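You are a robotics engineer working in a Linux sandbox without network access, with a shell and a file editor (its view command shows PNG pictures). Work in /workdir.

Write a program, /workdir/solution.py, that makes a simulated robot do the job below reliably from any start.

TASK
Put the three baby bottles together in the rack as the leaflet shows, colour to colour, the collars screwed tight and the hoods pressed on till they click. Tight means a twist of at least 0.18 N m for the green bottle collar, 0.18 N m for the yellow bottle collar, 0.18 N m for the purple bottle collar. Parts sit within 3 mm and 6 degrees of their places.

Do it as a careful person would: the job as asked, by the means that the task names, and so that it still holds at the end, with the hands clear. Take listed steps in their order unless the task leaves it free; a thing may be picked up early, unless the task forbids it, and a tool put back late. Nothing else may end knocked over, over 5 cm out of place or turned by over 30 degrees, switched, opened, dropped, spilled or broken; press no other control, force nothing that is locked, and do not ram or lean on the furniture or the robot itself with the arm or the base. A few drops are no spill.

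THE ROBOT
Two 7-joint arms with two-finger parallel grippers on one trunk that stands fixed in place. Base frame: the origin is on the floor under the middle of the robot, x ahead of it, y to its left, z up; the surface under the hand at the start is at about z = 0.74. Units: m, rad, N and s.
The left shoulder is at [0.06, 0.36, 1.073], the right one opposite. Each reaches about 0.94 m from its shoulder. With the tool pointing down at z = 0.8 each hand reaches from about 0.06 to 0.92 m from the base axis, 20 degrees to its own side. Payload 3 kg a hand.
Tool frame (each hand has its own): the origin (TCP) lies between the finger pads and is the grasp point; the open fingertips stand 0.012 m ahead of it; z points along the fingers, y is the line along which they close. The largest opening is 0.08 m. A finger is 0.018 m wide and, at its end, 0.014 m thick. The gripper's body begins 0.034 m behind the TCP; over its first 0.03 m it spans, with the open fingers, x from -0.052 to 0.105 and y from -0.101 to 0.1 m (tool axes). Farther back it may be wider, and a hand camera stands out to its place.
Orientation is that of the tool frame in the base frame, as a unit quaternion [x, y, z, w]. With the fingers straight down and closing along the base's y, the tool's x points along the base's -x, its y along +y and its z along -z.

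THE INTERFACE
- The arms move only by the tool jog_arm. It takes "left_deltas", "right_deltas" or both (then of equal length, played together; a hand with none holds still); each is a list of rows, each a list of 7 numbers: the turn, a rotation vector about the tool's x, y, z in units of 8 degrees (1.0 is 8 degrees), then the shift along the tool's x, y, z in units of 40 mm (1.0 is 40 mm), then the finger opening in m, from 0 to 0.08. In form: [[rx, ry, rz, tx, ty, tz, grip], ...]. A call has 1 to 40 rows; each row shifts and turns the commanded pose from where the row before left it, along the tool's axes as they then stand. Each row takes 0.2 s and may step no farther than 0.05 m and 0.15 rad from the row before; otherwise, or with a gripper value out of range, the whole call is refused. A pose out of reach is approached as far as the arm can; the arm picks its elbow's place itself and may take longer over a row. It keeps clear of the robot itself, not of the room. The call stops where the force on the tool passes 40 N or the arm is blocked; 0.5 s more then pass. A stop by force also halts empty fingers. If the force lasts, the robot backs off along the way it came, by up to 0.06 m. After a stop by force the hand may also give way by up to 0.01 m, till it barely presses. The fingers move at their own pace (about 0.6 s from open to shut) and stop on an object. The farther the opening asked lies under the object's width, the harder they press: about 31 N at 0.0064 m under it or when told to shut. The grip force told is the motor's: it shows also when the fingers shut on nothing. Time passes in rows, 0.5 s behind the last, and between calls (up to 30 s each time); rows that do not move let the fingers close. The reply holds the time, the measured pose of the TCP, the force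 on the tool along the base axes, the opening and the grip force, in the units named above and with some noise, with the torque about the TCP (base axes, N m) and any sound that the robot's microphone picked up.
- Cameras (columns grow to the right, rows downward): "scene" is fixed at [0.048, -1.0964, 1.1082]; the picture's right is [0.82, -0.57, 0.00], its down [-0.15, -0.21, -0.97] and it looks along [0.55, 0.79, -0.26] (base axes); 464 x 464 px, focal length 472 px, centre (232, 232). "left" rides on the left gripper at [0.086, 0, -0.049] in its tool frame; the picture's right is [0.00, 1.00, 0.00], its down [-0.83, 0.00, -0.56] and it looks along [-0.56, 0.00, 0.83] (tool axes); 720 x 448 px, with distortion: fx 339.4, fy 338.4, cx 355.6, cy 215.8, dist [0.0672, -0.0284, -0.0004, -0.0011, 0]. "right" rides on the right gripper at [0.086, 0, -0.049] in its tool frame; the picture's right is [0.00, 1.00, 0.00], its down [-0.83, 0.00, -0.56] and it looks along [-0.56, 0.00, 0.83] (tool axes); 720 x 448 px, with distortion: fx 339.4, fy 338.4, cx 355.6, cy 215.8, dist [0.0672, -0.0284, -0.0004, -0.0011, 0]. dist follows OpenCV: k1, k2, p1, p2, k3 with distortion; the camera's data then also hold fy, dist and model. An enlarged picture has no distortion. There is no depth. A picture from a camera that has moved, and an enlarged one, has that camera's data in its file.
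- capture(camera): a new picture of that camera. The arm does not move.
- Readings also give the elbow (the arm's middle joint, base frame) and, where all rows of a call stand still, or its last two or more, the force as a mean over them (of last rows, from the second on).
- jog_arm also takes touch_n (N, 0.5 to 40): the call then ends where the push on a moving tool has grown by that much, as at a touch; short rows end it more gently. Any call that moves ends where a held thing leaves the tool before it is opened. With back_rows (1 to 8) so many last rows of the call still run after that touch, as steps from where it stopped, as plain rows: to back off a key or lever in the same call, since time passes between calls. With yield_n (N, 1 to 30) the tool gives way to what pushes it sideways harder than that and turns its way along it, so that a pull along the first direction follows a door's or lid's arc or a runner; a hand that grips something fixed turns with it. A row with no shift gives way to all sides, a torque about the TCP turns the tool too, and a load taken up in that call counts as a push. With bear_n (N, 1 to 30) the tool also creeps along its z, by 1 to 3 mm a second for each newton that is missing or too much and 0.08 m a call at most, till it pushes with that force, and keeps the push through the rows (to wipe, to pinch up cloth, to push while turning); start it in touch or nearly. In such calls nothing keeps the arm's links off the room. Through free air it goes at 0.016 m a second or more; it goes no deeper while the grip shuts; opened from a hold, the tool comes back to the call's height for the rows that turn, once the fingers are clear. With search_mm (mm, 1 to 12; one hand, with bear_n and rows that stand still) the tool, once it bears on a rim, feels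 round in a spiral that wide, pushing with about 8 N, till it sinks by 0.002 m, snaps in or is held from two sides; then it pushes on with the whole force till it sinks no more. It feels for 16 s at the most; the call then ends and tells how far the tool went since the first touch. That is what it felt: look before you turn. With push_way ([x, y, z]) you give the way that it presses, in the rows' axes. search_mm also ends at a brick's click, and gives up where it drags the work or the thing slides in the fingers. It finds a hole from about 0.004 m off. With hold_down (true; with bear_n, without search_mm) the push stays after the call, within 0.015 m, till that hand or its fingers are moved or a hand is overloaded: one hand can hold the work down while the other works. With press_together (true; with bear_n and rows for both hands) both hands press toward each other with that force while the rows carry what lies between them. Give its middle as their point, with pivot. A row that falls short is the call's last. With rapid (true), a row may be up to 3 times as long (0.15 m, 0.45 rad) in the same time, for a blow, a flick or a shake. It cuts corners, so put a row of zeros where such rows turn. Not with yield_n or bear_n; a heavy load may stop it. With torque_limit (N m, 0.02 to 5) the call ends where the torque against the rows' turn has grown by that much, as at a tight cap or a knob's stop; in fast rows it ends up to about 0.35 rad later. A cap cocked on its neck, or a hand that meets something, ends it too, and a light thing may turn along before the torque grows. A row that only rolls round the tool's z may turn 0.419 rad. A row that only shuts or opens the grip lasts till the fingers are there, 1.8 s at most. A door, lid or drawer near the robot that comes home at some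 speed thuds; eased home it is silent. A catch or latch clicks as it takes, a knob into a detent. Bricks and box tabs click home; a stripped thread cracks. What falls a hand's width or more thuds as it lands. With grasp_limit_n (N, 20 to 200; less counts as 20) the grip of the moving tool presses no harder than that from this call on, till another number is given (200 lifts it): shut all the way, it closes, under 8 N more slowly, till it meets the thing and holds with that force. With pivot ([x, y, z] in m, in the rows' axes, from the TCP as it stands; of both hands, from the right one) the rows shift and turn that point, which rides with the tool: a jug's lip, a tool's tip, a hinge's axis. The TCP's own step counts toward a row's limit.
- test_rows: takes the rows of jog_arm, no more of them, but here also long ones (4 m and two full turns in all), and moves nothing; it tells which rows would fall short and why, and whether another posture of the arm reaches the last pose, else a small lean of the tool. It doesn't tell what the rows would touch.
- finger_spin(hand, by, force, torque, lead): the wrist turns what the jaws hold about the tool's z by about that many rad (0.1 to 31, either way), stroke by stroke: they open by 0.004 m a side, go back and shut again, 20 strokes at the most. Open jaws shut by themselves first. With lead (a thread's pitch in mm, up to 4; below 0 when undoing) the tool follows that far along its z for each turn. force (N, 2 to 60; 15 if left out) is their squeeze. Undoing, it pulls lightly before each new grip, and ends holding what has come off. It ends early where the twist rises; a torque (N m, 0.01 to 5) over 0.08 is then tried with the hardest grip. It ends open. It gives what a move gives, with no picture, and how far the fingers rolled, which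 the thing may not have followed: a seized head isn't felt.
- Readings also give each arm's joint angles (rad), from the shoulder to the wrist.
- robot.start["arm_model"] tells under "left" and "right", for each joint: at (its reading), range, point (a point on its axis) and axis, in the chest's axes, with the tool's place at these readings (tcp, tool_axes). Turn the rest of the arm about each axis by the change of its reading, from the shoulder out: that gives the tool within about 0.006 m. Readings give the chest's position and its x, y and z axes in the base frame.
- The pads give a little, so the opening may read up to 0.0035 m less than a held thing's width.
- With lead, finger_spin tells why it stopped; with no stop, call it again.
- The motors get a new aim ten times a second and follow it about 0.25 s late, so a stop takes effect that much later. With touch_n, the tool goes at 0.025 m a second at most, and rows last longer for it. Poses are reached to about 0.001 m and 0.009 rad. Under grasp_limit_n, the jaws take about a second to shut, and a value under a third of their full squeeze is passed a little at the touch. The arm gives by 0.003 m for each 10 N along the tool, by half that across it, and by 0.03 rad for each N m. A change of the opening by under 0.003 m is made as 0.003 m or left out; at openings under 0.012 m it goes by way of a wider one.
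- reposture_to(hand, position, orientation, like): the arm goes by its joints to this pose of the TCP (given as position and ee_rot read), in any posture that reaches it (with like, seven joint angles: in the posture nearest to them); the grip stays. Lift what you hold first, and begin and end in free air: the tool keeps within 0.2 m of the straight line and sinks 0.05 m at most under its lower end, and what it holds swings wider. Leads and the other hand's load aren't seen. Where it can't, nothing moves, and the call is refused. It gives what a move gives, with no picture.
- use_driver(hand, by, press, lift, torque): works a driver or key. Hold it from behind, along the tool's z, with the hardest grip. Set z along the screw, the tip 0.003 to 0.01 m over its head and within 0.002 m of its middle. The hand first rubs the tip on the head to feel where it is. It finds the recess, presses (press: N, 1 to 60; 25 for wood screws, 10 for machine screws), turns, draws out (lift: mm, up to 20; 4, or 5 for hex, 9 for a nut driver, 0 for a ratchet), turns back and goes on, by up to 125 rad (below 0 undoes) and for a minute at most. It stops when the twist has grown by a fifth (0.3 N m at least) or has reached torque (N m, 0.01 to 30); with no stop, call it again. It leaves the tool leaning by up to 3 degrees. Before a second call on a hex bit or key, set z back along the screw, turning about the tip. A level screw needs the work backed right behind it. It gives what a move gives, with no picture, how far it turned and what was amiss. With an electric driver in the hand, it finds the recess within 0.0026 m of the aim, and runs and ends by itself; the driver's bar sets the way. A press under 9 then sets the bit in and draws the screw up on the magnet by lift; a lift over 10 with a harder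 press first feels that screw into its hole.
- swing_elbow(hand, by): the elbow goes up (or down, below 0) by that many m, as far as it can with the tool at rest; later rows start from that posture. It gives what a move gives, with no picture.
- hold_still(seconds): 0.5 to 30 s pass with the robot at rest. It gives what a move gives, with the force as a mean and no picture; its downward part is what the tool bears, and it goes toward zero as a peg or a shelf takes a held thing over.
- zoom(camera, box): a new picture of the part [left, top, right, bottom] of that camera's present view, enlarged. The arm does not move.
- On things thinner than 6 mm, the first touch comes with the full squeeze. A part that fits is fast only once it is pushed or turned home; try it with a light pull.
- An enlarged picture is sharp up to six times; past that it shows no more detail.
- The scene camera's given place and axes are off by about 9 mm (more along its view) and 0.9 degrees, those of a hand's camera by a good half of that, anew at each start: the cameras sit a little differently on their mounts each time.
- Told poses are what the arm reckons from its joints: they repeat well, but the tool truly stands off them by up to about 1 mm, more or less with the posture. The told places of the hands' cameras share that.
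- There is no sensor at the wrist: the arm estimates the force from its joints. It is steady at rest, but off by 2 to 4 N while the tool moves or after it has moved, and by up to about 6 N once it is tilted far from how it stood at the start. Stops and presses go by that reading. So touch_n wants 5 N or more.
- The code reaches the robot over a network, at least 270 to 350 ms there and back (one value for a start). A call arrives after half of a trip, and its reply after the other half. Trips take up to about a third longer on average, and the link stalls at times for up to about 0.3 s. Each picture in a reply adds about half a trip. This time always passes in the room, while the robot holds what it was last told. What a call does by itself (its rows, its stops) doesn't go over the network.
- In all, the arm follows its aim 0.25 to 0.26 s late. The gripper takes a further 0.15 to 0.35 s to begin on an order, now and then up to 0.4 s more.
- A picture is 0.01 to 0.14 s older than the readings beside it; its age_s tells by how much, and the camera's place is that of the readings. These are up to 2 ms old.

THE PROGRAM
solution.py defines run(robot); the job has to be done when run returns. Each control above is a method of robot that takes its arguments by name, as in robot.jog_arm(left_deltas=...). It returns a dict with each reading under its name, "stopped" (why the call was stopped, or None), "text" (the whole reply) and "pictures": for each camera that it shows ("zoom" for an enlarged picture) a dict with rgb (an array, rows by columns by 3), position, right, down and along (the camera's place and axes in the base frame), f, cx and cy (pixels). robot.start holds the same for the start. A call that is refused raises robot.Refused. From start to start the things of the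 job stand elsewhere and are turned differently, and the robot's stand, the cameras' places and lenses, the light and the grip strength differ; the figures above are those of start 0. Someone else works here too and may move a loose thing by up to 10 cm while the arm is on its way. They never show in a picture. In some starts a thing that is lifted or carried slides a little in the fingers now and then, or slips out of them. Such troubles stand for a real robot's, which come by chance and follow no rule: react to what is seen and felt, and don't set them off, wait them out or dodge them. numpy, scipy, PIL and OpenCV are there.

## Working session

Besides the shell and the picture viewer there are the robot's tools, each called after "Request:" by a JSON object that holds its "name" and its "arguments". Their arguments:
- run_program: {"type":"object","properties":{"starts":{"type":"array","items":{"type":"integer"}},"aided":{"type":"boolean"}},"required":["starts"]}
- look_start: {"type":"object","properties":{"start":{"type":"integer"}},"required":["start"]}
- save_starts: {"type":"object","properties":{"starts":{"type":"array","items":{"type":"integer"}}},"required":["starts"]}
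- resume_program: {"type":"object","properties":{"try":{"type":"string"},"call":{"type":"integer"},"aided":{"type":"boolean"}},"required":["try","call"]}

Start 0 reads:
clock: 0.0
left_position: [0.5136, 0.2985, 1.0735]
left_ee_rot: [0.0, 1.0, 0.0, 0.0]
left_ft_force: [0.0, 0.0, 0.0]
left_moment: [0.0, 0.0, 0.0]
left_gripper_width: 0.08
left_gripper_force: 0.0
left_joint angles: [0.047, -0.271, 0.082, 2.36, 0.026, 1.051, 0.113]
left_elbow: [0.0548, 0.3532, 1.3989]
right_position: [0.6567, -0.205, 1.067]
right_ee_rot: [0.0, 1.0, 0.0, 0.0]
right_ft_force: [0.0, 0.0, 0.0]
right_moment: [0.0, 0.0, 0.0]
right_gripper_width: 0.08
right_gripper_force: 0.0
right_joint angles: [0.182, 0.211, 0.079, 1.806, -0.017, 1.126, 0.265]
right_elbow: [0.2031, -0.327, 1.3649]
chest position: [-0.0001, -0.0, 1.073]
chest axes: [[1.0, -0.0002, 0.0], [0.0002, 1.0, 0.0], [0.0, 0.0, 1.0]]
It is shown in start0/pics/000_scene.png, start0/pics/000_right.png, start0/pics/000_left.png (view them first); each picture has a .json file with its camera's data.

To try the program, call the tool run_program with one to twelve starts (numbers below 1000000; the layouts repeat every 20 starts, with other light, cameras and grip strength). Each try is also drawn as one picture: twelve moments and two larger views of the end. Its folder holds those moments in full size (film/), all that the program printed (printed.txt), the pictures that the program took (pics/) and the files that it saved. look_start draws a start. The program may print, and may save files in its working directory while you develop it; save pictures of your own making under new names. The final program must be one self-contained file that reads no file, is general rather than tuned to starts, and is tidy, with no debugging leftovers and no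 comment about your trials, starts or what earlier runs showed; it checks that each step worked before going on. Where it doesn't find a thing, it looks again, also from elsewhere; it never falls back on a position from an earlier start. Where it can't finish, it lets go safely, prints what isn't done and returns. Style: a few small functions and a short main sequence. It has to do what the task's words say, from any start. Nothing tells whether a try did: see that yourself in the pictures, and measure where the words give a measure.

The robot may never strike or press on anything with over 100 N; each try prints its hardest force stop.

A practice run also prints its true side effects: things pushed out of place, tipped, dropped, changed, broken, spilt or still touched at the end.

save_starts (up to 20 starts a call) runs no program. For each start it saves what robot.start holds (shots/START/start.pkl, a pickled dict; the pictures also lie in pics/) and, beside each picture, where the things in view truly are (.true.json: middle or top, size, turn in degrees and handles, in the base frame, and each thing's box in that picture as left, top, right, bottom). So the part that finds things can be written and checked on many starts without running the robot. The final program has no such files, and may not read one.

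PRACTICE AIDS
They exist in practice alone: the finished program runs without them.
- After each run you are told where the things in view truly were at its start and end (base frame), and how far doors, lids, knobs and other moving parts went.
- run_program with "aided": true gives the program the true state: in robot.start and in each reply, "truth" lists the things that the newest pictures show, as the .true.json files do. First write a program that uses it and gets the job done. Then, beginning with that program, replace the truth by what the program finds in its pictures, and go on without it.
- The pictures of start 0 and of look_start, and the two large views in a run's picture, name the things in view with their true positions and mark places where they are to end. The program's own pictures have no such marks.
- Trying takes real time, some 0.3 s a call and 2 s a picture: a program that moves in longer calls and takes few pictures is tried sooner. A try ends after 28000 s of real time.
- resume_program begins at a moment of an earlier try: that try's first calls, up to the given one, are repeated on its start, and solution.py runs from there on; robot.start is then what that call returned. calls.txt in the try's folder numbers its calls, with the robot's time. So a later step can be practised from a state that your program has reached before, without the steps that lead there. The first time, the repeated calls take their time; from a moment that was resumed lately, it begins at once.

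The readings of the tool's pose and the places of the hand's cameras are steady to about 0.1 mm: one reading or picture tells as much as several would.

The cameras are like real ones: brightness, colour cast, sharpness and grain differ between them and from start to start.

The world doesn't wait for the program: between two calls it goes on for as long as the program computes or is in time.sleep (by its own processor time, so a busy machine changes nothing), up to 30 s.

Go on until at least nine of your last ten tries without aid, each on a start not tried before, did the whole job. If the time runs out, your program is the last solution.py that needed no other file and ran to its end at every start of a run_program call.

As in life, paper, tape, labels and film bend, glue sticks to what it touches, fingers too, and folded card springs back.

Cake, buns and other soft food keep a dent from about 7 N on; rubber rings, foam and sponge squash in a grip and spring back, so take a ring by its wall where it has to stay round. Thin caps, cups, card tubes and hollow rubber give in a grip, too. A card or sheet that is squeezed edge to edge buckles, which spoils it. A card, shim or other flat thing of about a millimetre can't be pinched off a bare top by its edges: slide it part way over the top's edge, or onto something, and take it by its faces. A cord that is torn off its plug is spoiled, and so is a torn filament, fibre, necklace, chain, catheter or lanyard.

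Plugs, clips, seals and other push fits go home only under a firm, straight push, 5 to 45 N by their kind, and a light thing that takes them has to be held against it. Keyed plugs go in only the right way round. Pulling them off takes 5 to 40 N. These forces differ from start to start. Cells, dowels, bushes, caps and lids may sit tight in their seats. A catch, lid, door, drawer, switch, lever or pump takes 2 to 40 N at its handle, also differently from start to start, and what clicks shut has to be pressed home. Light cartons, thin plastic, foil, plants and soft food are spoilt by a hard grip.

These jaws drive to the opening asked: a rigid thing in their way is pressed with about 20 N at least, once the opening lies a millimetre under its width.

```bash
cd /workdir; ls -laR . | head -50; cat start0/pics/*.json; nproc; free -g; python3 -c "import cv2,scipy,numpy;print(cv2.__version__,scipy.__version__,numpy.__version__)"; pip list 2>/dev/null
```

```text
.:
total 16
drwxr-xr-x  4 agent agent 4096 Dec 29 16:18 .
drwxr-xr-x 22 root  root  4096 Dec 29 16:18 ..
drwxr-xr-x  2 agent agent 4096 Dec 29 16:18 pics
drwxr-xr-x  3 agent agent 4096 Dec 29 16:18 start0

./pics:
total 8
drwxr-xr-x 2 agent agent 4096 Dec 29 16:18 .
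drwxr-xr-x 4 agent agent 4096 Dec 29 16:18 ..

./start0:
total 12
drwxr-xr-x 3 agent agent 4096 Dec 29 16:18 .
drwxr-xr-x 4 agent agent 4096 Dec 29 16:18 ..
drwxr-xr-x 2 agent agent 4096 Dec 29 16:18 pics

./start0/pics:
total 1116
drwxr-xr-x 2 agent agent   4096 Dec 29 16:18 .
drwxr-xr-x 3 agent agent   4096 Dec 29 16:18 ..
-rw-r--r-- 1 agent agent    276 Jan  1  1970 000_left.json
-rw-r--r-- 1 agent agent 377230 Jan  1  1970 000_left.png
-rw-r--r-- 1 agent agent    275 Jan  1  1970 000_right.json
-rw-r--r-- 1 agent agent 405055 Jan  1  1970 000_right.png
-rw-r--r-- 1 agent agent    195 Jan  1  1970 000_scene.json
-rw-r--r-- 1 agent agent 333433 Jan  1  1970 000_scene.png
{"position": [0.4273, 0.2993, 1.1226], "right": [-0.0009, 1.0, -0.0001], "down": [0.8268, 0.0007, 0.5625], "along": [0.5625, 0.0005, -0.8268], "f": 339.4, "cx": 355.6, "cy": 215.8, "fy": 338.4, "dist": [0.0672, -0.0284, -0.0004, -0.0011, 0], "model": "radial", "age_s": 0.036}{"position": [0.5706, -0.2052, 1.1152], "right": [-0.0017, 1.0, 0.0006], "down": [0.8271, 0.0011, 0.5621], "along": [0.562, 0.0015, -0.8271], "f": 339.4, "cx": 355.6, "cy": 215.8, "fy": 338.4, "dist": [0.0672, -0.0284, -0.0004, -0.0011, 0], "model": "radial", "age_s": 0.036}{"position": [0.048, -1.0964, 1.1082], "right": [0.8216, -0.57, 0.0], "down": [-0.1491, -0.2149, -0.9652], "along": [0.5502, 0.793, -0.2616], "f": 471.8, "cx": 232.0, "cy": 232.0, "age_s": 0.057}2
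               total        used        free      shared  buff/cache   available
Mem:               3           0           3           0           0           3
Swap:              0           0           0
4.12.0 1.16.1 2.3.5
```

View /workdir/start0/pics/000_scene.png

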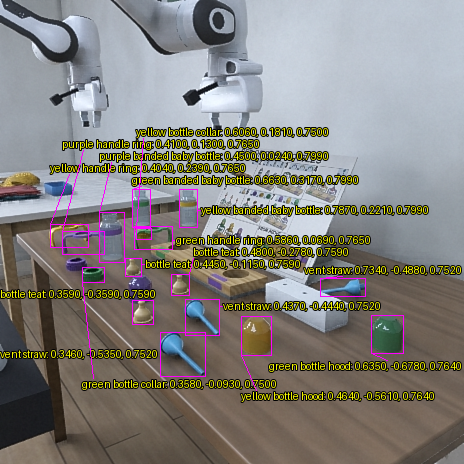

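View /workdir/start0/pics/000_right.png

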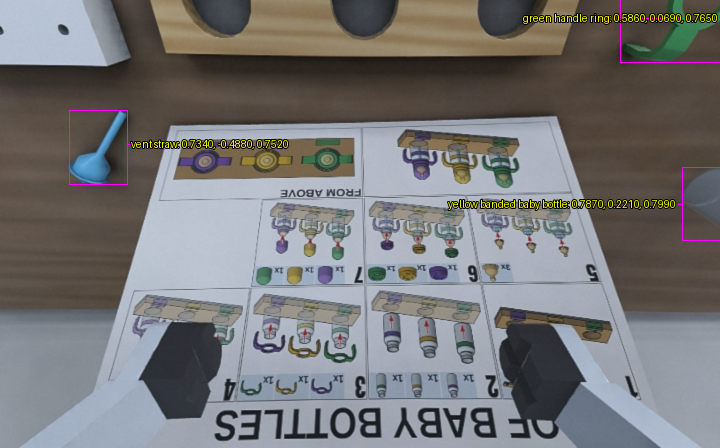

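View /workdir/start0/pics/000_left.png

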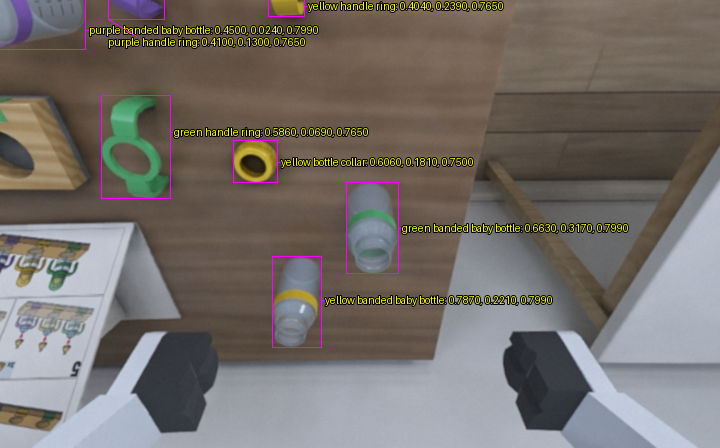

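Request:
{"name": "save_starts", "arguments": {"starts": [0,1,2,3,4,5,6,7,8,9,10,11,12,13,14,15,16,17,18,19]}}

```text
shots/0: start.pkl, pics/000_scene.true.json, pics/000_right.true.json, pics/000_left.true.json
shots/1: start.pkl, pics/000_scene.true.json, pics/000_right.true.json, pics/000_left.true.json
shots/2: start.pkl, pics/000_scene.true.json, pics/000_right.true.json, pics/000_left.true.json
shots/3: start.pkl, pics/000_scene.true.json, pics/000_right.true.json, pics/000_left.true.json
shots/4: start.pkl, pics/000_scene.true.json, pics/000_right.true.json, pics/000_left.true.json
shots/5: start.pkl, pics/000_scene.true.json, pics/000_right.true.json, pics/000_left.true.json
shots/6: start.pkl, pics/000_scene.true.json, pics/000_right.true.json, pics/000_left.true.json
shots/7: start.pkl, pics/000_scene.true.json, pics/000_right.true.json, pics/000_left.true.json
shots/8: start.pkl, pics/000_scene.true.json, pics/000_right.true.json, pics/000_left.true.json
shots/9: start.pkl, pics/000_scene.true.json, pics/000_right.true.json, pics/000_left.true.json
shots/10: start.pkl, pics/000_scene.true.json, pics/000_right.true.json, pics/000_left.true.json
shots/11: start.pkl, pics/000_scene.true.json, pics/000_right.true.json, pics/000_left.true.json
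shots/12: start.pkl, pics/000_scene.true.json, pics/000_right.true.json, pics/000_left.true.json
shots/13: start.pkl, pics/000_scene.true.json, pics/000_right.true.json, pics/000_left.true.json
shots/14: start.pkl, pics/000_scene.true.json, pics/000_right.true.json, pics/000_left.true.json
shots/15: start.pkl, pics/000_scene.true.json, pics/000_right.true.json, pics/000_left.true.json
shots/16: start.pkl, pics/000_scene.true.json, pics/000_right.true.json, pics/000_left.true.json
shots/17: start.pkl, pics/000_scene.true.json, pics/000_right.true.json, pics/000_left.true.json
shots/18: start.pkl, pics/000_scene.true.json, pics/000_right.true.json, pics/000_left.true.json
shots/19: start.pkl, pics/000_scene.true.json, pics/000_right.true.json, pics/000_left.true.json
```

```bash
cd /workdir; ls shots/0 shots/0/pics; for c in scene right left; do echo $c; cat shots/0/pics/000_$c.true.json; echo; done; python3 -c "
import pickle
d=pickle.load(open('shots/0/start.pkl','rb'))
for k,v in d.items():
    if k=='pictures':
        for c,p in v.items(): print(c,{a:(b if a!='rgb' else b.shape) for a,b in p.items()})
    else: print(k,repr(v))
"
```

```text
shots/0:
pics
start.pkl

shots/0/pics:
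000_left.json
000_left.png
000_left.true.json
000_right.json
000_right.png
000_right.true.json
000_scene.json
000_scene.png
000_scene.true.json
scene
{"time_s": 0.0, "things": [{"name": "green banded baby bottle", "centre": [0.663, 0.317, 0.799], "size": [0.056, 0.056, 0.118], "yaw": 114.0, "tilt": 0, "foot_top_z": [0.74, 0.858], "box": [132, 189, 150, 227]}, {"name": "green handle ring", "centre": [0.586, 0.069, 0.765], "size": [0.105, 0.052, 0.05], "yaw": 171.0, "tilt": 0, "foot_top_z": [0.74, 0.79], "box": [134, 226, 172, 249]}, {"name": "vent straw", "centre": [0.346, -0.535, 0.752], "size": [0.037, 0.037, 0.099], "yaw": -177.0, "tilt": 80, "foot_top_z": [0.722, 0.781], "box": [160, 332, 205, 376]}, {"name": "bottle teat", "centre": [0.445, -0.115, 0.759], "size": [0.037, 0.037, 0.038], "yaw": 170.0, "tilt": 0, "foot_top_z": [0.74, 0.778], "box": [125, 258, 141, 276]}, {"name": "yellow banded baby bottle", "centre": [0.787, 0.221, 0.799], "size": [0.056, 0.056, 0.118], "yaw": 149.0, "tilt": 0, "foot_top_z": [0.74, 0.858], "box": [179, 189, 197, 227]}, {"name": "yellow handle ring", "centre": [0.404, 0.239, 0.765], "size": [0.105, 0.052, 0.05], "yaw": 3.0, "tilt": 0, "foot_top_z": [0.74, 0.79], "box": [50, 224, 88, 247]}, {"name": "vent straw", "centre": [0.734, -0.488, 0.752], "size": [0.037, 0.037, 0.099], "yaw": 50.0, "tilt": 80, "foot_top_z": [0.725, 0.778], "box": [320, 278, 365, 296]}, {"name": "bottle teat", "centre": [0.359, -0.359, 0.759], "size": [0.037, 0.037, 0.038], "yaw": -69.0, "tilt": 0, "foot_top_z": [0.74, 0.778], "box": [132, 300, 153, 324]}, {"name": "purple banded baby bottle", "centre": [0.45, 0.024, 0.799], "size": [0.056, 0.056, 0.118], "yaw": -173.0, "tilt": 0, "foot_top_z": [0.74, 0.858], "box": [99, 212, 124, 262]}, {"name": "purple handle ring",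 "centre": [0.41, 0.13, 0.765], "size": [0.105, 0.052, 0.05], "yaw": -25.0, "tilt": 0, "foot_top_z": [0.74, 0.79], "box": [62, 231, 104, 254]}, {"name": "vent straw", "centre": [0.437, -0.444, 0.752], "size": [0.037, 0.037, 0.099], "yaw": 165.0, "tilt": 80, "foot_top_z": [0.718, 0.786], "box": [185, 299, 219, 335]}, {"name": "bottle teat", "centre": [0.48, -0.278, 0.759], "size": [0.037, 0.037, 0.038], "yaw": 55.0, "tilt": 0, "foot_top_z": [0.74, 0.778], "box": [171, 274, 189, 295]}, {"name": "green bottle collar", "centre": [0.358, -0.093, 0.75], "size": [0.048, 0.048, 0.02], "yaw": 122.0, "tilt": 0, "foot_top_z": [0.74, 0.76], "box": [82, 267, 104, 282]}, {"name": "green bottle hood", "centre": [0.635, -0.678, 0.764], "size": [0.048, 0.048, 0.048], "yaw": 49.0, "tilt": 0, "foot_top_z": [0.74, 0.788], "box": [371, 315, 403, 353]}, {"name": "yellow bottle collar", "centre": [0.606, 0.181, 0.75], "size": [0.048, 0.048, 0.02], "yaw": 172.0, "tilt": 0, "foot_top_z": [0.74, 0.76], "box": [136, 228, 151, 239]}, {"name": "yellow bottle hood", "centre": [0.464, -0.561, 0.764], "size": [0.048, 0.048, 0.048], "yaw": 70.0, "tilt": 0, "foot_top_z": [0.74, 0.788], "box": [241, 316, 271, 355]}]}
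right
{"time_s": 0.0, "things": [{"name": "green banded baby bottle", "centre": [0.663, 0.317, 0.799], "size": [0.056, 0.056, 0.118], "yaw": 114.0, "tilt": 0, "foot_top_z": [0.74, 0.858]}, {"name": "green handle ring", "centre": [0.586, 0.069, 0.765], "size": [0.105, 0.052, 0.05], "yaw": 171.0, "tilt": 0, "foot_top_z": [0.74, 0.79], "box": [620, -22, 736, 62]}, {"name": "vent straw", "centre": [0.346, -0.535, 0.752], "size": [0.037, 0.037, 0.099], "yaw": -177.0, "tilt": 80, "foot_top_z": [0.722, 0.781]}, {"name": "bottle teat", "centre": [0.445, -0.115, 0.759], "size": [0.037, 0.037, 0.038], "yaw": 170.0, "tilt": 0, "foot_top_z": [0.74, 0.778]}, {"name": "yellow banded baby bottle", "centre": [0.787, 0.221, 0.799], "size": [0.056, 0.056, 0.118], "yaw": 149.0, "tilt": 0, "foot_top_z": [0.74, 0.858], "box": [682, 167, 737, 240]}, {"name": "yellow handle ring", "centre": [0.404, 0.239, 0.765], "size": [0.105, 0.052, 0.05], "yaw": 3.0, "tilt": 0, "foot_top_z": [0.74, 0.79]}, {"name": "vent straw", "centre": [0.734, -0.488, 0.752], "size": [0.037, 0.037, 0.099], "yaw": 50.0, "tilt": 80, "foot_top_z": [0.725, 0.778], "box": [69, 110, 127, 184]}, {"name": "bottle teat", "centre": [0.359, -0.359, 0.759], "size": [0.037, 0.037, 0.038], "yaw": -69.0, "tilt": 0, "foot_top_z": [0.74, 0.778]}, {"name": "purple banded baby bottle", "centre": [0.45, 0.024, 0.799], "size": [0.056, 0.056, 0.118], "yaw": -173.0, "tilt": 0, "foot_top_z": [0.74, 0.858]}, {"name": "purple handle ring", "centre": [0.41, 0.13, 0.765], "size": [0.105, 0.052, 0.05], "yaw": -25.0, "tilt": 0, "foot_top_z": [0.74, 0.79]}, {"name": "vent straw", "centre": [0.437, -0.444, 0.752], "size": [0.037, 0.037, 0.099], "yaw": 165.0, "tilt": 80, "foot_top_z": [0.718, 0.786]}, {"name": "bottle teat", "centre": [0.48, -0.278, 0.759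], "size": [0.037, 0.037, 0.038], "yaw": 55.0, "tilt": 0, "foot_top_z": [0.74, 0.778]}, {"name": "green bottle collar", "centre": [0.358, -0.093, 0.75], "size": [0.048, 0.048, 0.02], "yaw": 122.0, "tilt": 0, "foot_top_z": [0.74, 0.76]}, {"name": "green bottle hood", "centre": [0.635, -0.678, 0.764], "size": [0.048, 0.048, 0.048], "yaw": 49.0, "tilt": 0, "foot_top_z": [0.74, 0.788]}, {"name": "yellow bottle collar", "centre": [0.606, 0.181, 0.75], "size": [0.048, 0.048, 0.02], "yaw": 172.0, "tilt": 0, "foot_top_z": [0.74, 0.76]}, {"name": "yellow bottle hood", "centre": [0.464, -0.561, 0.764], "size": [0.048, 0.048, 0.048], "yaw": 70.0, "tilt": 0, "foot_top_z": [0.74, 0.788]}]}
left
{"time_s": 0.0, "things": [{"name": "green banded baby bottle", "centre": [0.663, 0.317, 0.799], "size": [0.056, 0.056, 0.118], "yaw": 114.0, "tilt": 0, "foot_top_z": [0.74, 0.858], "box": [346, 182, 398, 273]}, {"name": "green handle ring", "centre": [0.586, 0.069, 0.765], "size": [0.105, 0.052, 0.05], "yaw": 171.0, "tilt": 0, "foot_top_z": [0.74, 0.79], "box": [101, 95, 170, 198]}, {"name": "vent straw", "centre": [0.346, -0.535, 0.752], "size": [0.037, 0.037, 0.099], "yaw": -177.0, "tilt": 80, "foot_top_z": [0.722, 0.781]}, {"name": "bottle teat", "centre": [0.445, -0.115, 0.759], "size": [0.037, 0.037, 0.038], "yaw": 170.0, "tilt": 0, "foot_top_z": [0.74, 0.778]}, {"name": "yellow banded baby bottle", "centre": [0.787, 0.221, 0.799], "size": [0.056, 0.056, 0.118], "yaw": 149.0, "tilt": 0, "foot_top_z": [0.74, 0.858], "box": [272, 256, 321, 347]}, {"name": "yellow handle ring", "centre": [0.404, 0.239, 0.765], "size": [0.105, 0.052, 0.05], "yaw": 3.0, "tilt": 0, "foot_top_z": [0.74, 0.79], "box": [268, -20, 304, 16]}, {"name": "vent straw", "centre": [0.734, -0.488, 0.752], "size": [0.037,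 0.037, 0.099], "yaw": 50.0, "tilt": 80, "foot_top_z": [0.725, 0.778]}, {"name": "bottle teat", "centre": [0.359, -0.359, 0.759], "size": [0.037, 0.037, 0.038], "yaw": -69.0, "tilt": 0, "foot_top_z": [0.74, 0.778]}, {"name": "purple banded baby bottle", "centre": [0.45, 0.024, 0.799], "size": [0.056, 0.056, 0.118], "yaw": -173.0, "tilt": 0, "foot_top_z": [0.74, 0.858], "box": [-28, -23, 85, 49]}, {"name": "purple handle ring", "centre": [0.41, 0.13, 0.765], "size": [0.105, 0.052, 0.05], "yaw": -25.0, "tilt": 0, "foot_top_z": [0.74, 0.79], "box": [108, -23, 164, 19]}, {"name": "vent straw", "centre": [0.437, -0.444, 0.752], "size": [0.037, 0.037, 0.099], "yaw": 165.0, "tilt": 80, "foot_top_z": [0.718, 0.786]}, {"name": "bottle teat", "centre": [0.48, -0.278, 0.759], "size": [0.037, 0.037, 0.038], "yaw": 55.0, "tilt": 0, "foot_top_z": [0.74, 0.778]}, {"name": "green bottle collar", "centre": [0.358, -0.093, 0.75], "size": [0.048, 0.048, 0.02], "yaw": 122.0, "tilt": 0, "foot_top_z": [0.74, 0.76]}, {"name": "green bottle hood", "centre": [0.635, -0.678, 0.764], "size": [0.048, 0.048, 0.048], "yaw": 49.0, "tilt": 0, "foot_top_z": [0.74, 0.788]}, {"name": "yellow bottle collar", "centre": [0.606, 0.181, 0.75], "size": [0.048, 0.048, 0.02], "yaw": 172.0, "tilt": 0, "foot_top_z": [0.74, 0.76], "box": [233, 140, 277, 182]}, {"name": "yellow bottle hood", "centre": [0.464, -0.561, 0.764], "size": [0.048, 0.048, 0.048], "yaw": 70.0, "tilt": 0, "foot_top_z": [0.74, 0.788]}]}
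stopped None
text 'clock: 0.0\nleft_position: [0.5136, 0.2985, 1.0735]\nleft_ee_rot: [0.0, 1.0, 0.0, 0.0]\nleft_ft_force: [0.0, 0.0, 0.0]\nleft_moment: [0.0, 0.0, 0.0]\nleft_gripper_width: 0.08\nleft_gripper_force: 0.0\nleft_joint angles: [0.047, -0.271, 0.082, 2.36, 0.026, 1.051, 0.113]\nleft_elbow: [0.0548, 0.3532, 1.3989]\nright_position: [0.6567, -0.205, 1.067]\nright_ee_rot: [0.0, 1.0, 0.0, 0.0]\nright_ft_force: [0.0, 0.0, 0.0]\nright_moment: [0.0, 0.0, 0.0]\nright_gripper_width: 0.08\nright_gripper_force: 0.0\nright_joint angles: [0.182, 0.211, 0.079, 1.806, -0.017, 1.126, 0.265]\nright_elbow: [0.2031, -0.327, 1.3649]\nchest position: [-0.0001, -0.0, 1.073]\nchest axes: [[1.0, -0.0002, 0.0], [0.0002, 1.0, 0.0], [0.0, 0.0, 1.0]]'
clock 0.0
left_position [0.5136, 0.2985, 1.0735]
left_ee_rot [0.0, 1.0, 0.0, 0.0]
left_ft_force [0.0, 0.0, 0.0]
left_moment [0.0, 0.0, 0.0]
left_gripper_width 0.08
left_gripper_force 0.0
left_joint angles [0.047, -0.271, 0.082, 2.36, 0.026, 1.051, 0.113]
left_elbow [0.0548, 0.3532, 1.3989]
right_position [0.6567, -0.205, 1.067]
right_ee_rot [0.0, 1.0, 0.0, 0.0]
right_ft_force [0.0, 0.0, 0.0]
right_moment [0.0, 0.0, 0.0]
right_gripper_width 0.08
right_gripper_force 0.0
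right_joint angles [0.182, 0.211, 0.079, 1.806, -0.017, 1.126, 0.265]
right_elbow [0.2031, -0.327, 1.3649]
chest position [-0.0001, -0.0, 1.073]
chest axes [[1.0, -0.0002, 0.0], [0.0002, 1.0, 0.0], [0.0, 0.0, 1.0]]
scene {'position': array([ 0.048 , -1.0964,  1.1082]), 'right': array([ 0.8216, -0.57  ,  0.    ]), 'down': array([-0.1491, -0.2149, -0.9652]), 'along': array([ 0.5502,  0.793 , -0.2616]), 'f': 471.8, 'cx': 232.0, 'cy': 232.0, 'age_s': 0.057, 'rgb': (464, 464, 3)}
right {'position': array([ 0.5706, -0.2052,  1.1152]), 'right': array([-1.7e-03,  1.0e+00,  6.0e-04]), 'down': array([0.8271, 0.0011, 0.5621]), 'along': array([ 0.562 ,  0.0015, -0.8271]), 'f': 339.4, 'cx': 355.6, 'cy': 215.8, 'fy': 338.4, 'dist': array([ 0.0672, -0.0284, -0.0004, -0.0011,  0.    ]), 'model': 'radial', 'age_s': 0.036, 'rgb': (448, 720, 3)}
left {'position': array([0.4273, 0.2993, 1.1226]), 'right': array([-9.e-04,  1.e+00, -1.e-04]), 'down': array([8.268e-01, 7.000e-04, 5.625e-01]), 'along': array([ 5.625e-01,  5.000e-04, -8.268e-01]), 'f': 339.4, 'cx': 355.6, 'cy': 215.8, 'fy': 338.4, 'dist': array([ 0.0672, -0.0284, -0.0004, -0.0011,  0.    ]), 'model': 'radial', 'age_s': 0.036, 'rgb': (448, 720, 3)}
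arm_model {'left': {'at': [0.04712, -0.27, 0.08255, 2.35986, 0.02566, 1.05069, 0.11362], 'range': [[-2.86234, 2.86234], [-1.72788, 1.72788], [-2.86234, 2.86234], [0.10472, 3.03687], [-2.86234, 2.86234], [-0.57596, 3.12414], [-3.64774, 2.07694]], 'point': [[0.06, 0.36, 0.0], [0.06, 0.36, 0.0], [-0.0242, 0.364, 0.3045], [0.0546, 0.3534, 0.3265], [0.4262, 0.3088, 0.2073], [0.4262, 0.3088, 0.2073], [0.5137, 0.2988, 0.1004]], 'axis': [[0.0, 0.0, -1.0], [0.047, 0.9989, 0.0], [0.2665, -0.0126, -0.9638], [0.1262, 0.9918, 0.022], [-0.8623, 0.0987, 0.4967], [0.1136, 0.9935, -0.0002], [-0.0003, 0.0003, 1.0]], 'slides': [False, False, False, False, False, False, False], 'tcp': [0.5137, 0.2987, 0.0004], 'tool_axes': [[-1.0, 0.0002, -0.0003], [0.0002, 1.0, -0.0003], [0.0003, -0.0003, -1.0]]}, 'right': {'at': [0.18186, 0.21066, 0.07871, 1.80554, -0.01798, 1.12626, 0.26581], 'range': [[-2.86234, 2.86234], [-1.72788, 1.72788], [-2.86234, 2.86234], [0.10472, 3.03687], [-2.86234, 2.86234], [-0.57596, 3.12414], [-3.64774, 2.07694]], 'point': [[0.06, -0.36, 0.0], [0.06, -0.36, 0.0], [0.125, -0.348, 0.309], [0.2029, -0.3271, 0.2918], [0.572, -0.2279, 0.2011], [0.572, -0.2279, 0.2011], [0.6568, -0.2047, 0.094]], 'axis': [[0.0, 0.0, 1.0], [-0.1808, 0.9835, 0.0], [0.2057, 0.0378, 0.9779], [-0.2558, 0.9666, 0.0164], [0.8708, 0.2378, -0.4302], [-0.2633, 0.9647, 0.0002], [-0.0003, 0.0002, -1.0]], 'slides': [False, False, False, False, False, False, False], 'tcp': [0.6568, -0.2047, -0.006], 'tool_axes': [[-1.0, -0.0006, 0.0003], [-0.0006, 1.0, 0.0002], [-0.0003, 0.0002, -1.0]]}}
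```

```bash
cd /workdir; mkdir -p tools view; cat > tools/montage.py <<'E'
import sys,cv2,numpy as np
def montage(files,out,cols,scale=1.0):
    ims=[cv2.imread(f) if isinstance(f,str) else f for f in files]
    ims=[cv2.resize(i,None,fx=scale,fy=scale,interpolation=cv2.INTER_AREA if scale<1 else cv2.INTER_CUBIC) for i in ims]
    h=max(i.shape[0] for i in ims);w=max(i.shape[1] for i in ims)
    rows=(len(ims)+cols-1)//cols
    M=np.zeros((rows*h,cols*w,3),np.uint8)
    for k,i in enumerate(ims):
        r,c=divmod(k,cols);M[r*h:r*h+i.shape[0],c*w:c*w+i.shape[1]]=i
    cv2.imwrite(out,M)
if __name__=='__main__':
    montage(sys.argv[4:],sys.argv[1],int(sys.argv[2]),float(sys.argv[3]))
E
python3 tools/montage.py view/scenes_a.png 4 1 shots/{0,1,2,3,4,5,6,7,8,9,10,11}/pics/000_scene.png
python3 - <<'E'
import json,pickle
for s in range(20):
    d=pickle.load(open(f'shots/{s}/start.pkl','rb'))
    t=json.load(open(f'shots/{s}/pics/000_scene.true.json'))['things']
    print(s,len(t),d['left_position'],d['right_position'],d['chest position'],d['pictures']['scene']['position'],d['pictures']['left']['f'])
E
```

```text
0 16 [0.5136, 0.2985, 1.0735] [0.6567, -0.205, 1.067] [-0.0001, -0.0, 1.073] [ 0.048  -1.0964  1.1082] 339.4
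1 16 [0.6392, 0.1388, 0.9928] [0.5524, -0.246, 0.9968] [0.0, 0.0001, 1.0729] [ 0.166  -1.0908  1.2597] 339.4
2 16 [0.5299, 0.2884, 1.0702] [0.5095, -0.0974, 1.0399] [-0.0, -0.0001, 1.073] [0.1658 0.7884 1.1341] 339.4
3 16 [0.5783, 0.2437, 1.0121] [0.5797, -0.1694, 1.0758] [-0.0001, -0.0, 1.073] [ 0.1597 -1.0494  1.2498] 339.4
4 16 [0.584, 0.1363, 1.0435] [0.5742, -0.3683, 1.0022] [-0.0001, 0.0001, 1.0731] [0.2539 0.6928 1.0897] 339.4
5 16 [0.5092, 0.3177, 1.0176] [0.5505, -0.1291, 0.9921] [0.0001, -0.0, 1.0732] [0.3521 0.8394 1.0798] 339.4
6 16 [0.5359, 0.2796, 0.9913] [0.4984, -0.1718, 1.0887] [0.0, 0.0, 1.0728] [ 0.1415 -1.0534  1.1885] 339.4
7 16 [0.5343, 0.2351, 1.0438] [0.4924, -0.2617, 1.0828] [0.0, -0.0, 1.0731] [-0.0425 -0.8624  1.3387] 339.4
8 16 [0.5749, 0.2019, 1.0091] [0.4703, -0.2183, 1.0224] [0.0001, -0.0001, 1.0728] [ 0.0835 -1.0154  1.0905] 339.4
9 16 [0.6539, 0.1861, 1.0094] [0.624, -0.2949, 1.04] [0.0002, 0.0, 1.073] [0.104  0.7279 1.205 ] 339.4
10 16 [0.5539, 0.1753, 1.0683] [0.4968, -0.286, 1.09] [-0.0001, 0.0, 1.073] [-0.1209 -0.8928  1.0803] 339.4
11 16 [0.5283, 0.1697, 1.0653] [0.5627, -0.2647, 0.9931] [0.0001, -0.0002, 1.0731] [0.3115 0.8426 1.2229] 339.4
12 16 [0.4963, 0.2045, 1.0837] [0.639, -0.2736, 0.9878] [0.0002, -0.0, 1.0729] [0.2011 0.7268 1.1886] 339.4
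13 16 [0.4435, 0.3056, 1.0662] [0.5314, -0.1844, 1.0649] [0.0001, -0.0001, 1.0729] [-0.0103 -0.8132  1.2712] 339.4
14 16 [0.548, 0.2947, 1.0618] [0.6665, -0.1326, 1.0773] [0.0, 0.0, 1.0729] [0.6918 0.8668 1.1982] 339.4
15 16 [0.5925, 0.2198, 1.0858] [0.5628, -0.3065, 1.044] [0.0002, 0.0, 1.0732] [0.0481 0.6434 1.2482] 339.4
16 16 [0.6118, 0.238, 1.0321] [0.5763, -0.3282, 1.0007] [0.0, 0.0, 1.0729] [ 0.3422 -1.4743  1.3111] 339.4
17 16 [0.6218, 0.2814, 1.0854] [0.6375, -0.2727, 1.032] [-0.0, -0.0001, 1.073] [ 0.1881 -1.12    1.2648] 339.4
18 16 [0.6114, 0.1401, 1.025] [0.5458, -0.4264, 1.038] [0.0001, 0.0001, 1.0731] [0.3255 0.7763 1.1944] 339.4
19 16 [0.5762, 0.3601, 1.0829] [0.6711, -0.1509, 1.0607] [-0.0, 0.0, 1.0729] [ 0.1167 -1.0272  1.0936] 339.4
```

View /workdir/view/scenes_a.png

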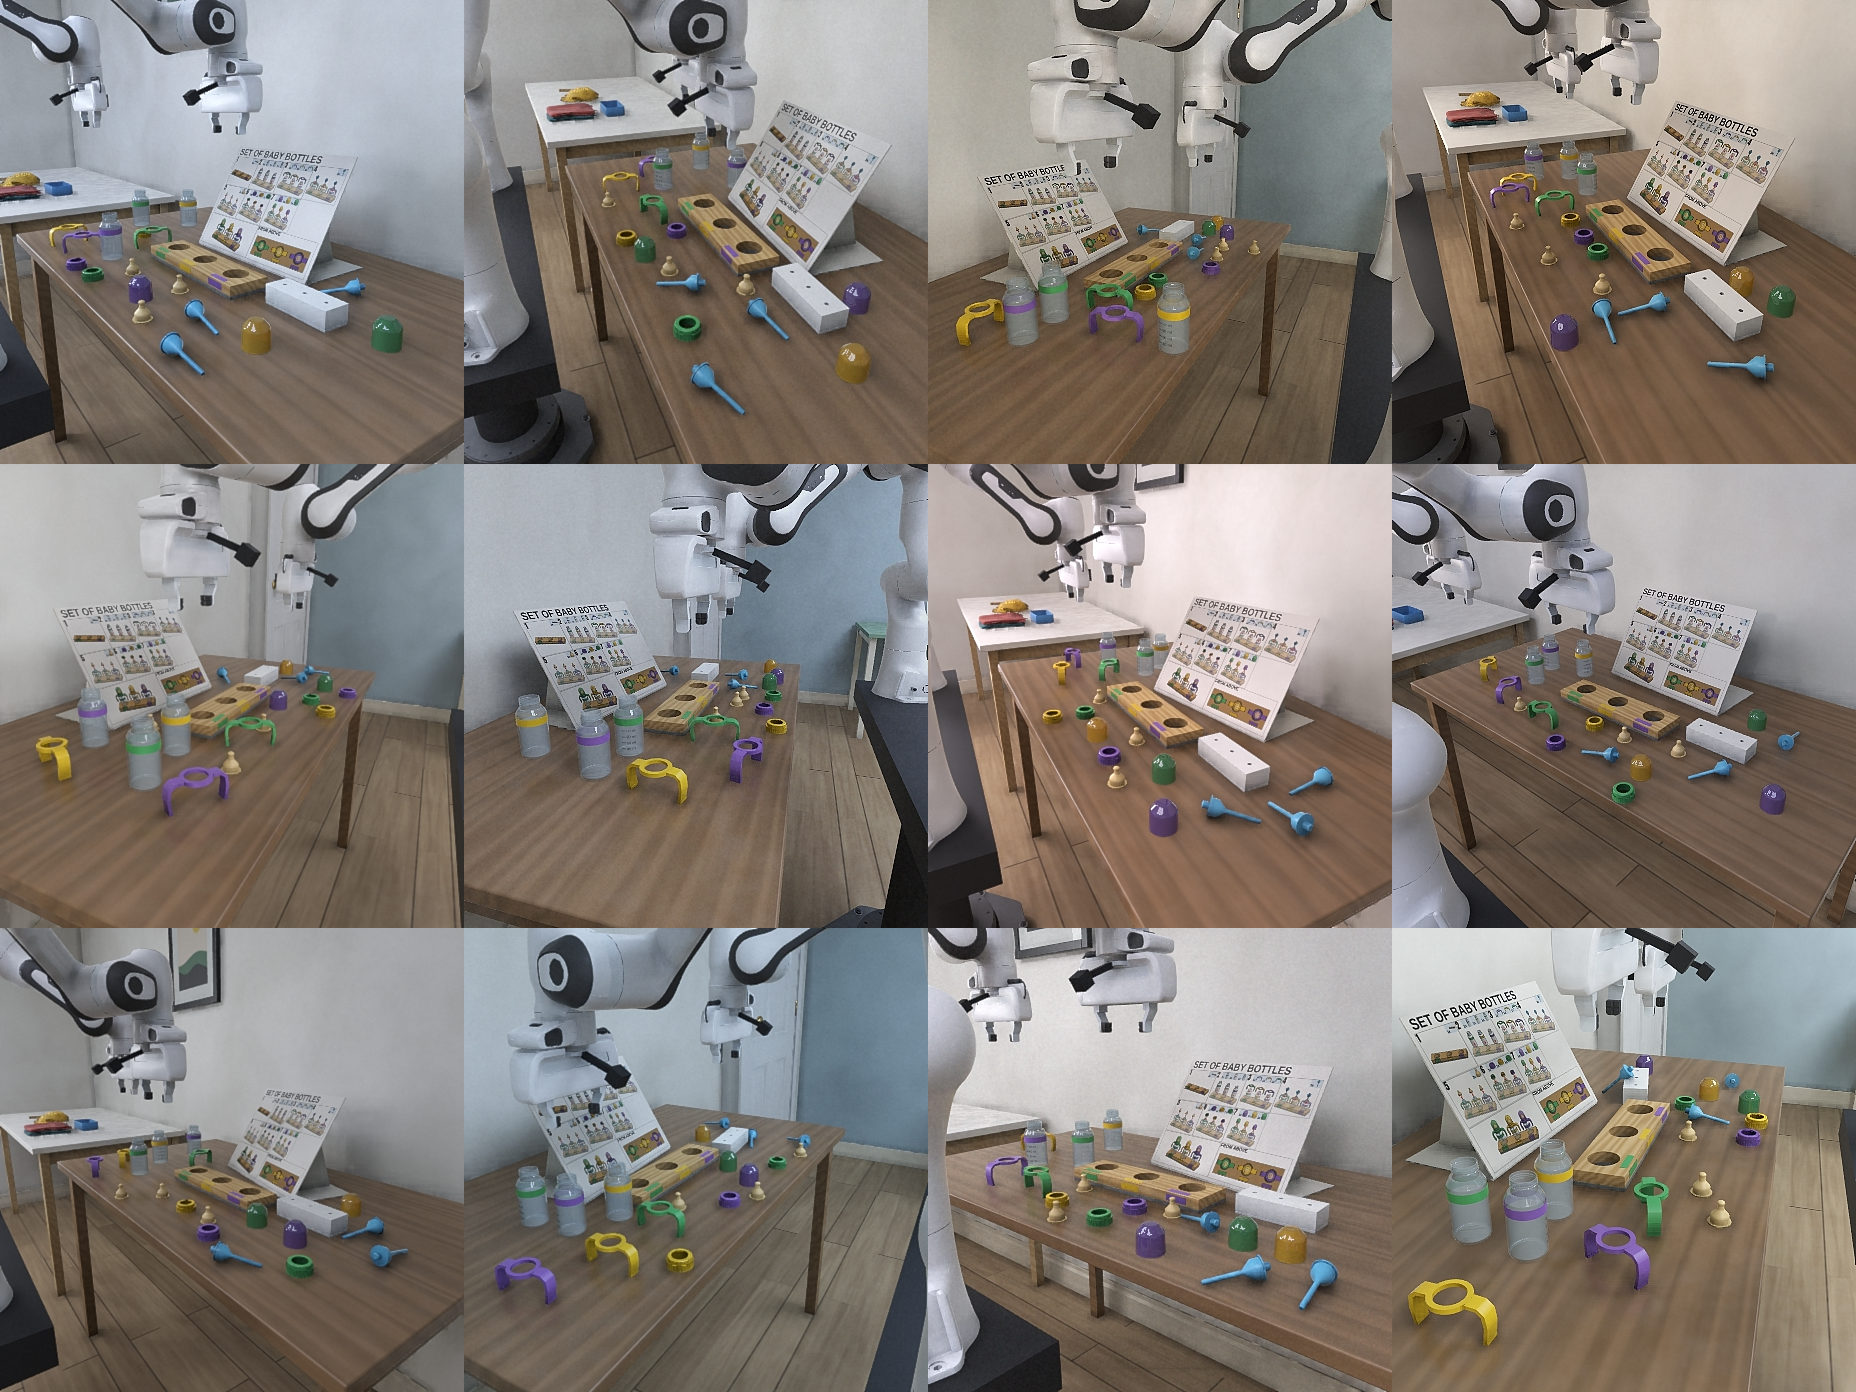

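```bash
cd /workdir; python3 - <<'E'
import json,pickle,collections,numpy as np
R=collections.defaultdict(list)
for s in range(20):
    seen={}
    for c in ('scene','left','right'):
        for t in json.load(open(f'shots/{s}/pics/000_{c}.true.json'))['things']:
            seen[(t['name'],tuple(t['centre']))]=t
    print(s,len(seen))
    for t in seen.values(): R[t['name']].append(t['centre']+t['size']+[t['tilt']])
for k,v in R.items():
    v=np.array(v);print(k,len(v),v.min(0),v.max(0))
E
python3 -c "import matplotlib; print(matplotlib.__version__)"; python3 -c "import numba"; python3 -c "import torch";python3 -c "import sklearn"; python3 -c "import skimage"; python3 -c "import mujoco"; which gcc g++; python3 --version
```

```text
0 16
1 16
2 16
3 16
4 16
5 16
6 16
7 16
8 16
9 16
10 16
11 16
12 16
13 16
14 16
15 16
16 16
17 16
18 16
19 16
green banded baby bottle 20 [0.473 0.052 0.799 0.056 0.056 0.118 0.   ] [0.846 0.375 0.799 0.056 0.056 0.118 0.   ]
green handle ring 20 [ 0.371 -0.048  0.765  0.105  0.052  0.05   0.   ] [0.795 0.247 0.765 0.105 0.052 0.05  0.   ]
vent straw 60 [ 2.88e-01 -7.13e-01  7.51e-01  3.70e-02  3.70e-02  9.90e-02  4.70e+01] [ 8.94e-01 -2.23e-01  7.76e-01  3.70e-02  3.70e-02  9.90e-02  8.00e+01]
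bottle teat 60 [ 0.329 -0.554  0.759  0.037  0.037  0.038  0.   ] [0.787 0.178 0.759 0.037 0.037 0.038 0.   ]
yellow banded baby bottle 20 [ 0.415 -0.264  0.799  0.056  0.056  0.118  0.   ] [0.863 0.392 0.799 0.056 0.056 0.118 0.   ]
yellow handle ring 20 [ 0.362 -0.059  0.765  0.105  0.052  0.05   0.   ] [0.873 0.412 0.765 0.105 0.052 0.05  0.   ]
purple banded baby bottle 20 [0.45  0.024 0.799 0.056 0.056 0.118 0.   ] [0.916 0.34  0.799 0.056 0.056 0.118 0.   ]
purple handle ring 20 [0.294 0.074 0.765 0.105 0.052 0.05  0.   ] [0.738 0.37  0.765 0.105 0.052 0.05  0.   ]
green bottle collar 20 [ 0.345 -0.593  0.75   0.048  0.048  0.02   0.   ] [ 0.594 -0.033  0.75   0.048  0.048  0.02   0.   ]
green bottle hood 20 [ 0.34  -0.678  0.764  0.048  0.048  0.048  0.   ] [ 0.909 -0.225  0.764  0.048  0.048  0.048  0.   ]
yellow bottle collar 20 [ 0.307 -0.406  0.75   0.048  0.048  0.02   0.   ] [0.776 0.181 0.75  0.048 0.048 0.02  0.   ]
yellow bottle hood 20 [ 0.407 -0.74   0.764  0.048  0.048  0.048  0.   ] [ 0.834 -0.209  0.764  0.048  0.048  0.048  0.   ]
Python 3.13.15Traceback (most recent call last):
  File "<string>", line 1, in <module>
    import matplotlib; print(matplotlib.__version__)
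    ^^^^^^^^^^^^^^^^^
ModuleNotFoundError: No module named 'matplotlib'
Traceback (most recent call last):
  File "<string>", line 1, in <module>
    import numba
ModuleNotFoundError: No module named 'numba'
Traceback (most recent call last):
  File "<string>", line 1, in <module>
    import torch
ModuleNotFoundError: No module named 'torch'
Traceback (most recent call last):
  File "<string>", line 1, in <module>
    import sklearn
ModuleNotFoundError: No module named 'sklearn'
Traceback (most recent call last):
  File "<string>", line 1, in <module>
    import skimage
ModuleNotFoundError: No module named 'skimage'
which: no gcc in (/usr/local/sbin:/usr/local/bin:/usr/sbin:/usr/bin:/sbin:/bin)
which: no g++ in (/usr/local/sbin:/usr/local/bin:/usr/sbin:/usr/bin:/sbin:/bin)
```

Request:
{"name": "look_start", "arguments": {"start": 1}}

```text
clock: 0.0
left_position: [0.6392, 0.1388, 0.9928]
left_ee_rot: [0.001, 1.0, 0.0, 0.0]
left_ft_force: [0.0, 0.0, 0.0]
left_moment: [0.0, 0.0, 0.0]
left_gripper_width: 0.0799
left_gripper_force: 0.1
left_joint angles: [0.3, 0.291, 0.07, 1.888, -0.024, 0.962, 0.38]
left_elbow: [0.221, 0.3038, 1.3518]
right_position: [0.5524, -0.246, 0.9968]
right_ee_rot: [0.001, 1.0, 0.0, 0.0]
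right_ft_force: [0.0, 0.0, 0.0]
right_moment: [0.0, 0.0, 0.0]
right_gripper_width: 0.0799
right_gripper_force: 0.0
right_joint angles: [0.15, -0.031, 0.077, 2.313, 0.003, 0.862, 0.227]
right_elbow: [0.13, -0.343, 1.3911]
chest position: [0.0, 0.0001, 1.0729]
chest axes: [[1.0, -0.0002, 0.0], [0.0002, 1.0, 0.0], [0.0, 0.0, 1.0]]
pictures: runs/002_start1/pics/000_scene.png, runs/002_start1/pics/000_right.png, runs/002_start1/pics/000_left.png
```

View /workdir/runs/002_start1/pics/000_right.png

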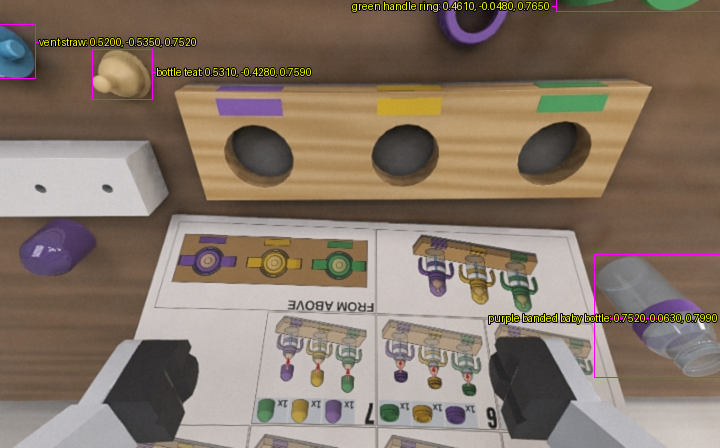

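```bash
cd /workdir; python3 - <<'E'
import json,pickle,collections,numpy as np,cv2,sys
sys.path.insert(0,'tools')
from montage import montage
ims=[]
COL={'green':(0,160,0),'yellow':(0,200,230),'purple':(180,0,140)}
for s in range(20):
    im=np.full((330,460,3),255,np.uint8)
    P=lambda x,y:(int(180-y*340),int(380-x*340))
    for x in np.arange(.2,1.05,.2): cv2.line(im,P(x,.5),P(x,-.8),(230,230,230))
    for y in np.arange(-.8,.5,.2): cv2.line(im,P(.2,y),P(1,y),(230,230,230))
    for t in json.load(open(f'shots/{s}/pics/000_scene.true.json'))['things']:
        x,y,z=t['centre'];n=t['name'];c=COL.get(n.split()[0],(200,120,0) if 'straw' in n else (100,150,200))
        a=np.radians(t['yaw'])
        if 'ring' in n:
            d=.052*np.array([np.cos(a),np.sin(a)]);cv2.line(im,P(x-d[0],y-d[1]),P(x+d[0],y+d[1]),c,4)
        elif 'straw' in n:
            cv2.circle(im,P(x,y),16,c,1); cv2.putText(im,f"{t['tilt']}",P(x,y),0,.4,(0,0,0))
            if t['tilt']!=80: print(s,t)
        else: cv2.circle(im,P(x,y),int(t['size'][0]*170),c,-1 if 'collar' not in n else 2)
    cv2.putText(im,str(s),(5,20),0,.7,(0,0,0),2);cv2.rectangle(im,(0,0),(459,329),(0,0,0))
    ims.append(im)
montage(ims,'view/plan.png',4)
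E
```

```text
11 {'name': 'vent straw', 'centre': [0.688, -0.431, 0.776], 'size': [0.037, 0.037, 0.099], 'yaw': -106.0, 'tilt': 47, 'foot_top_z': [0.723, 0.828], 'box': [210, 136, 242, 166]}
19 {'name': 'vent straw', 'centre': [0.288, -0.467, 0.751], 'size': [0.037, 0.037, 0.099], 'yaw': 102.0, 'tilt': 79, 'foot_top_z': [0.721, 0.781], 'box': [107, 334, 177, 383]}
```

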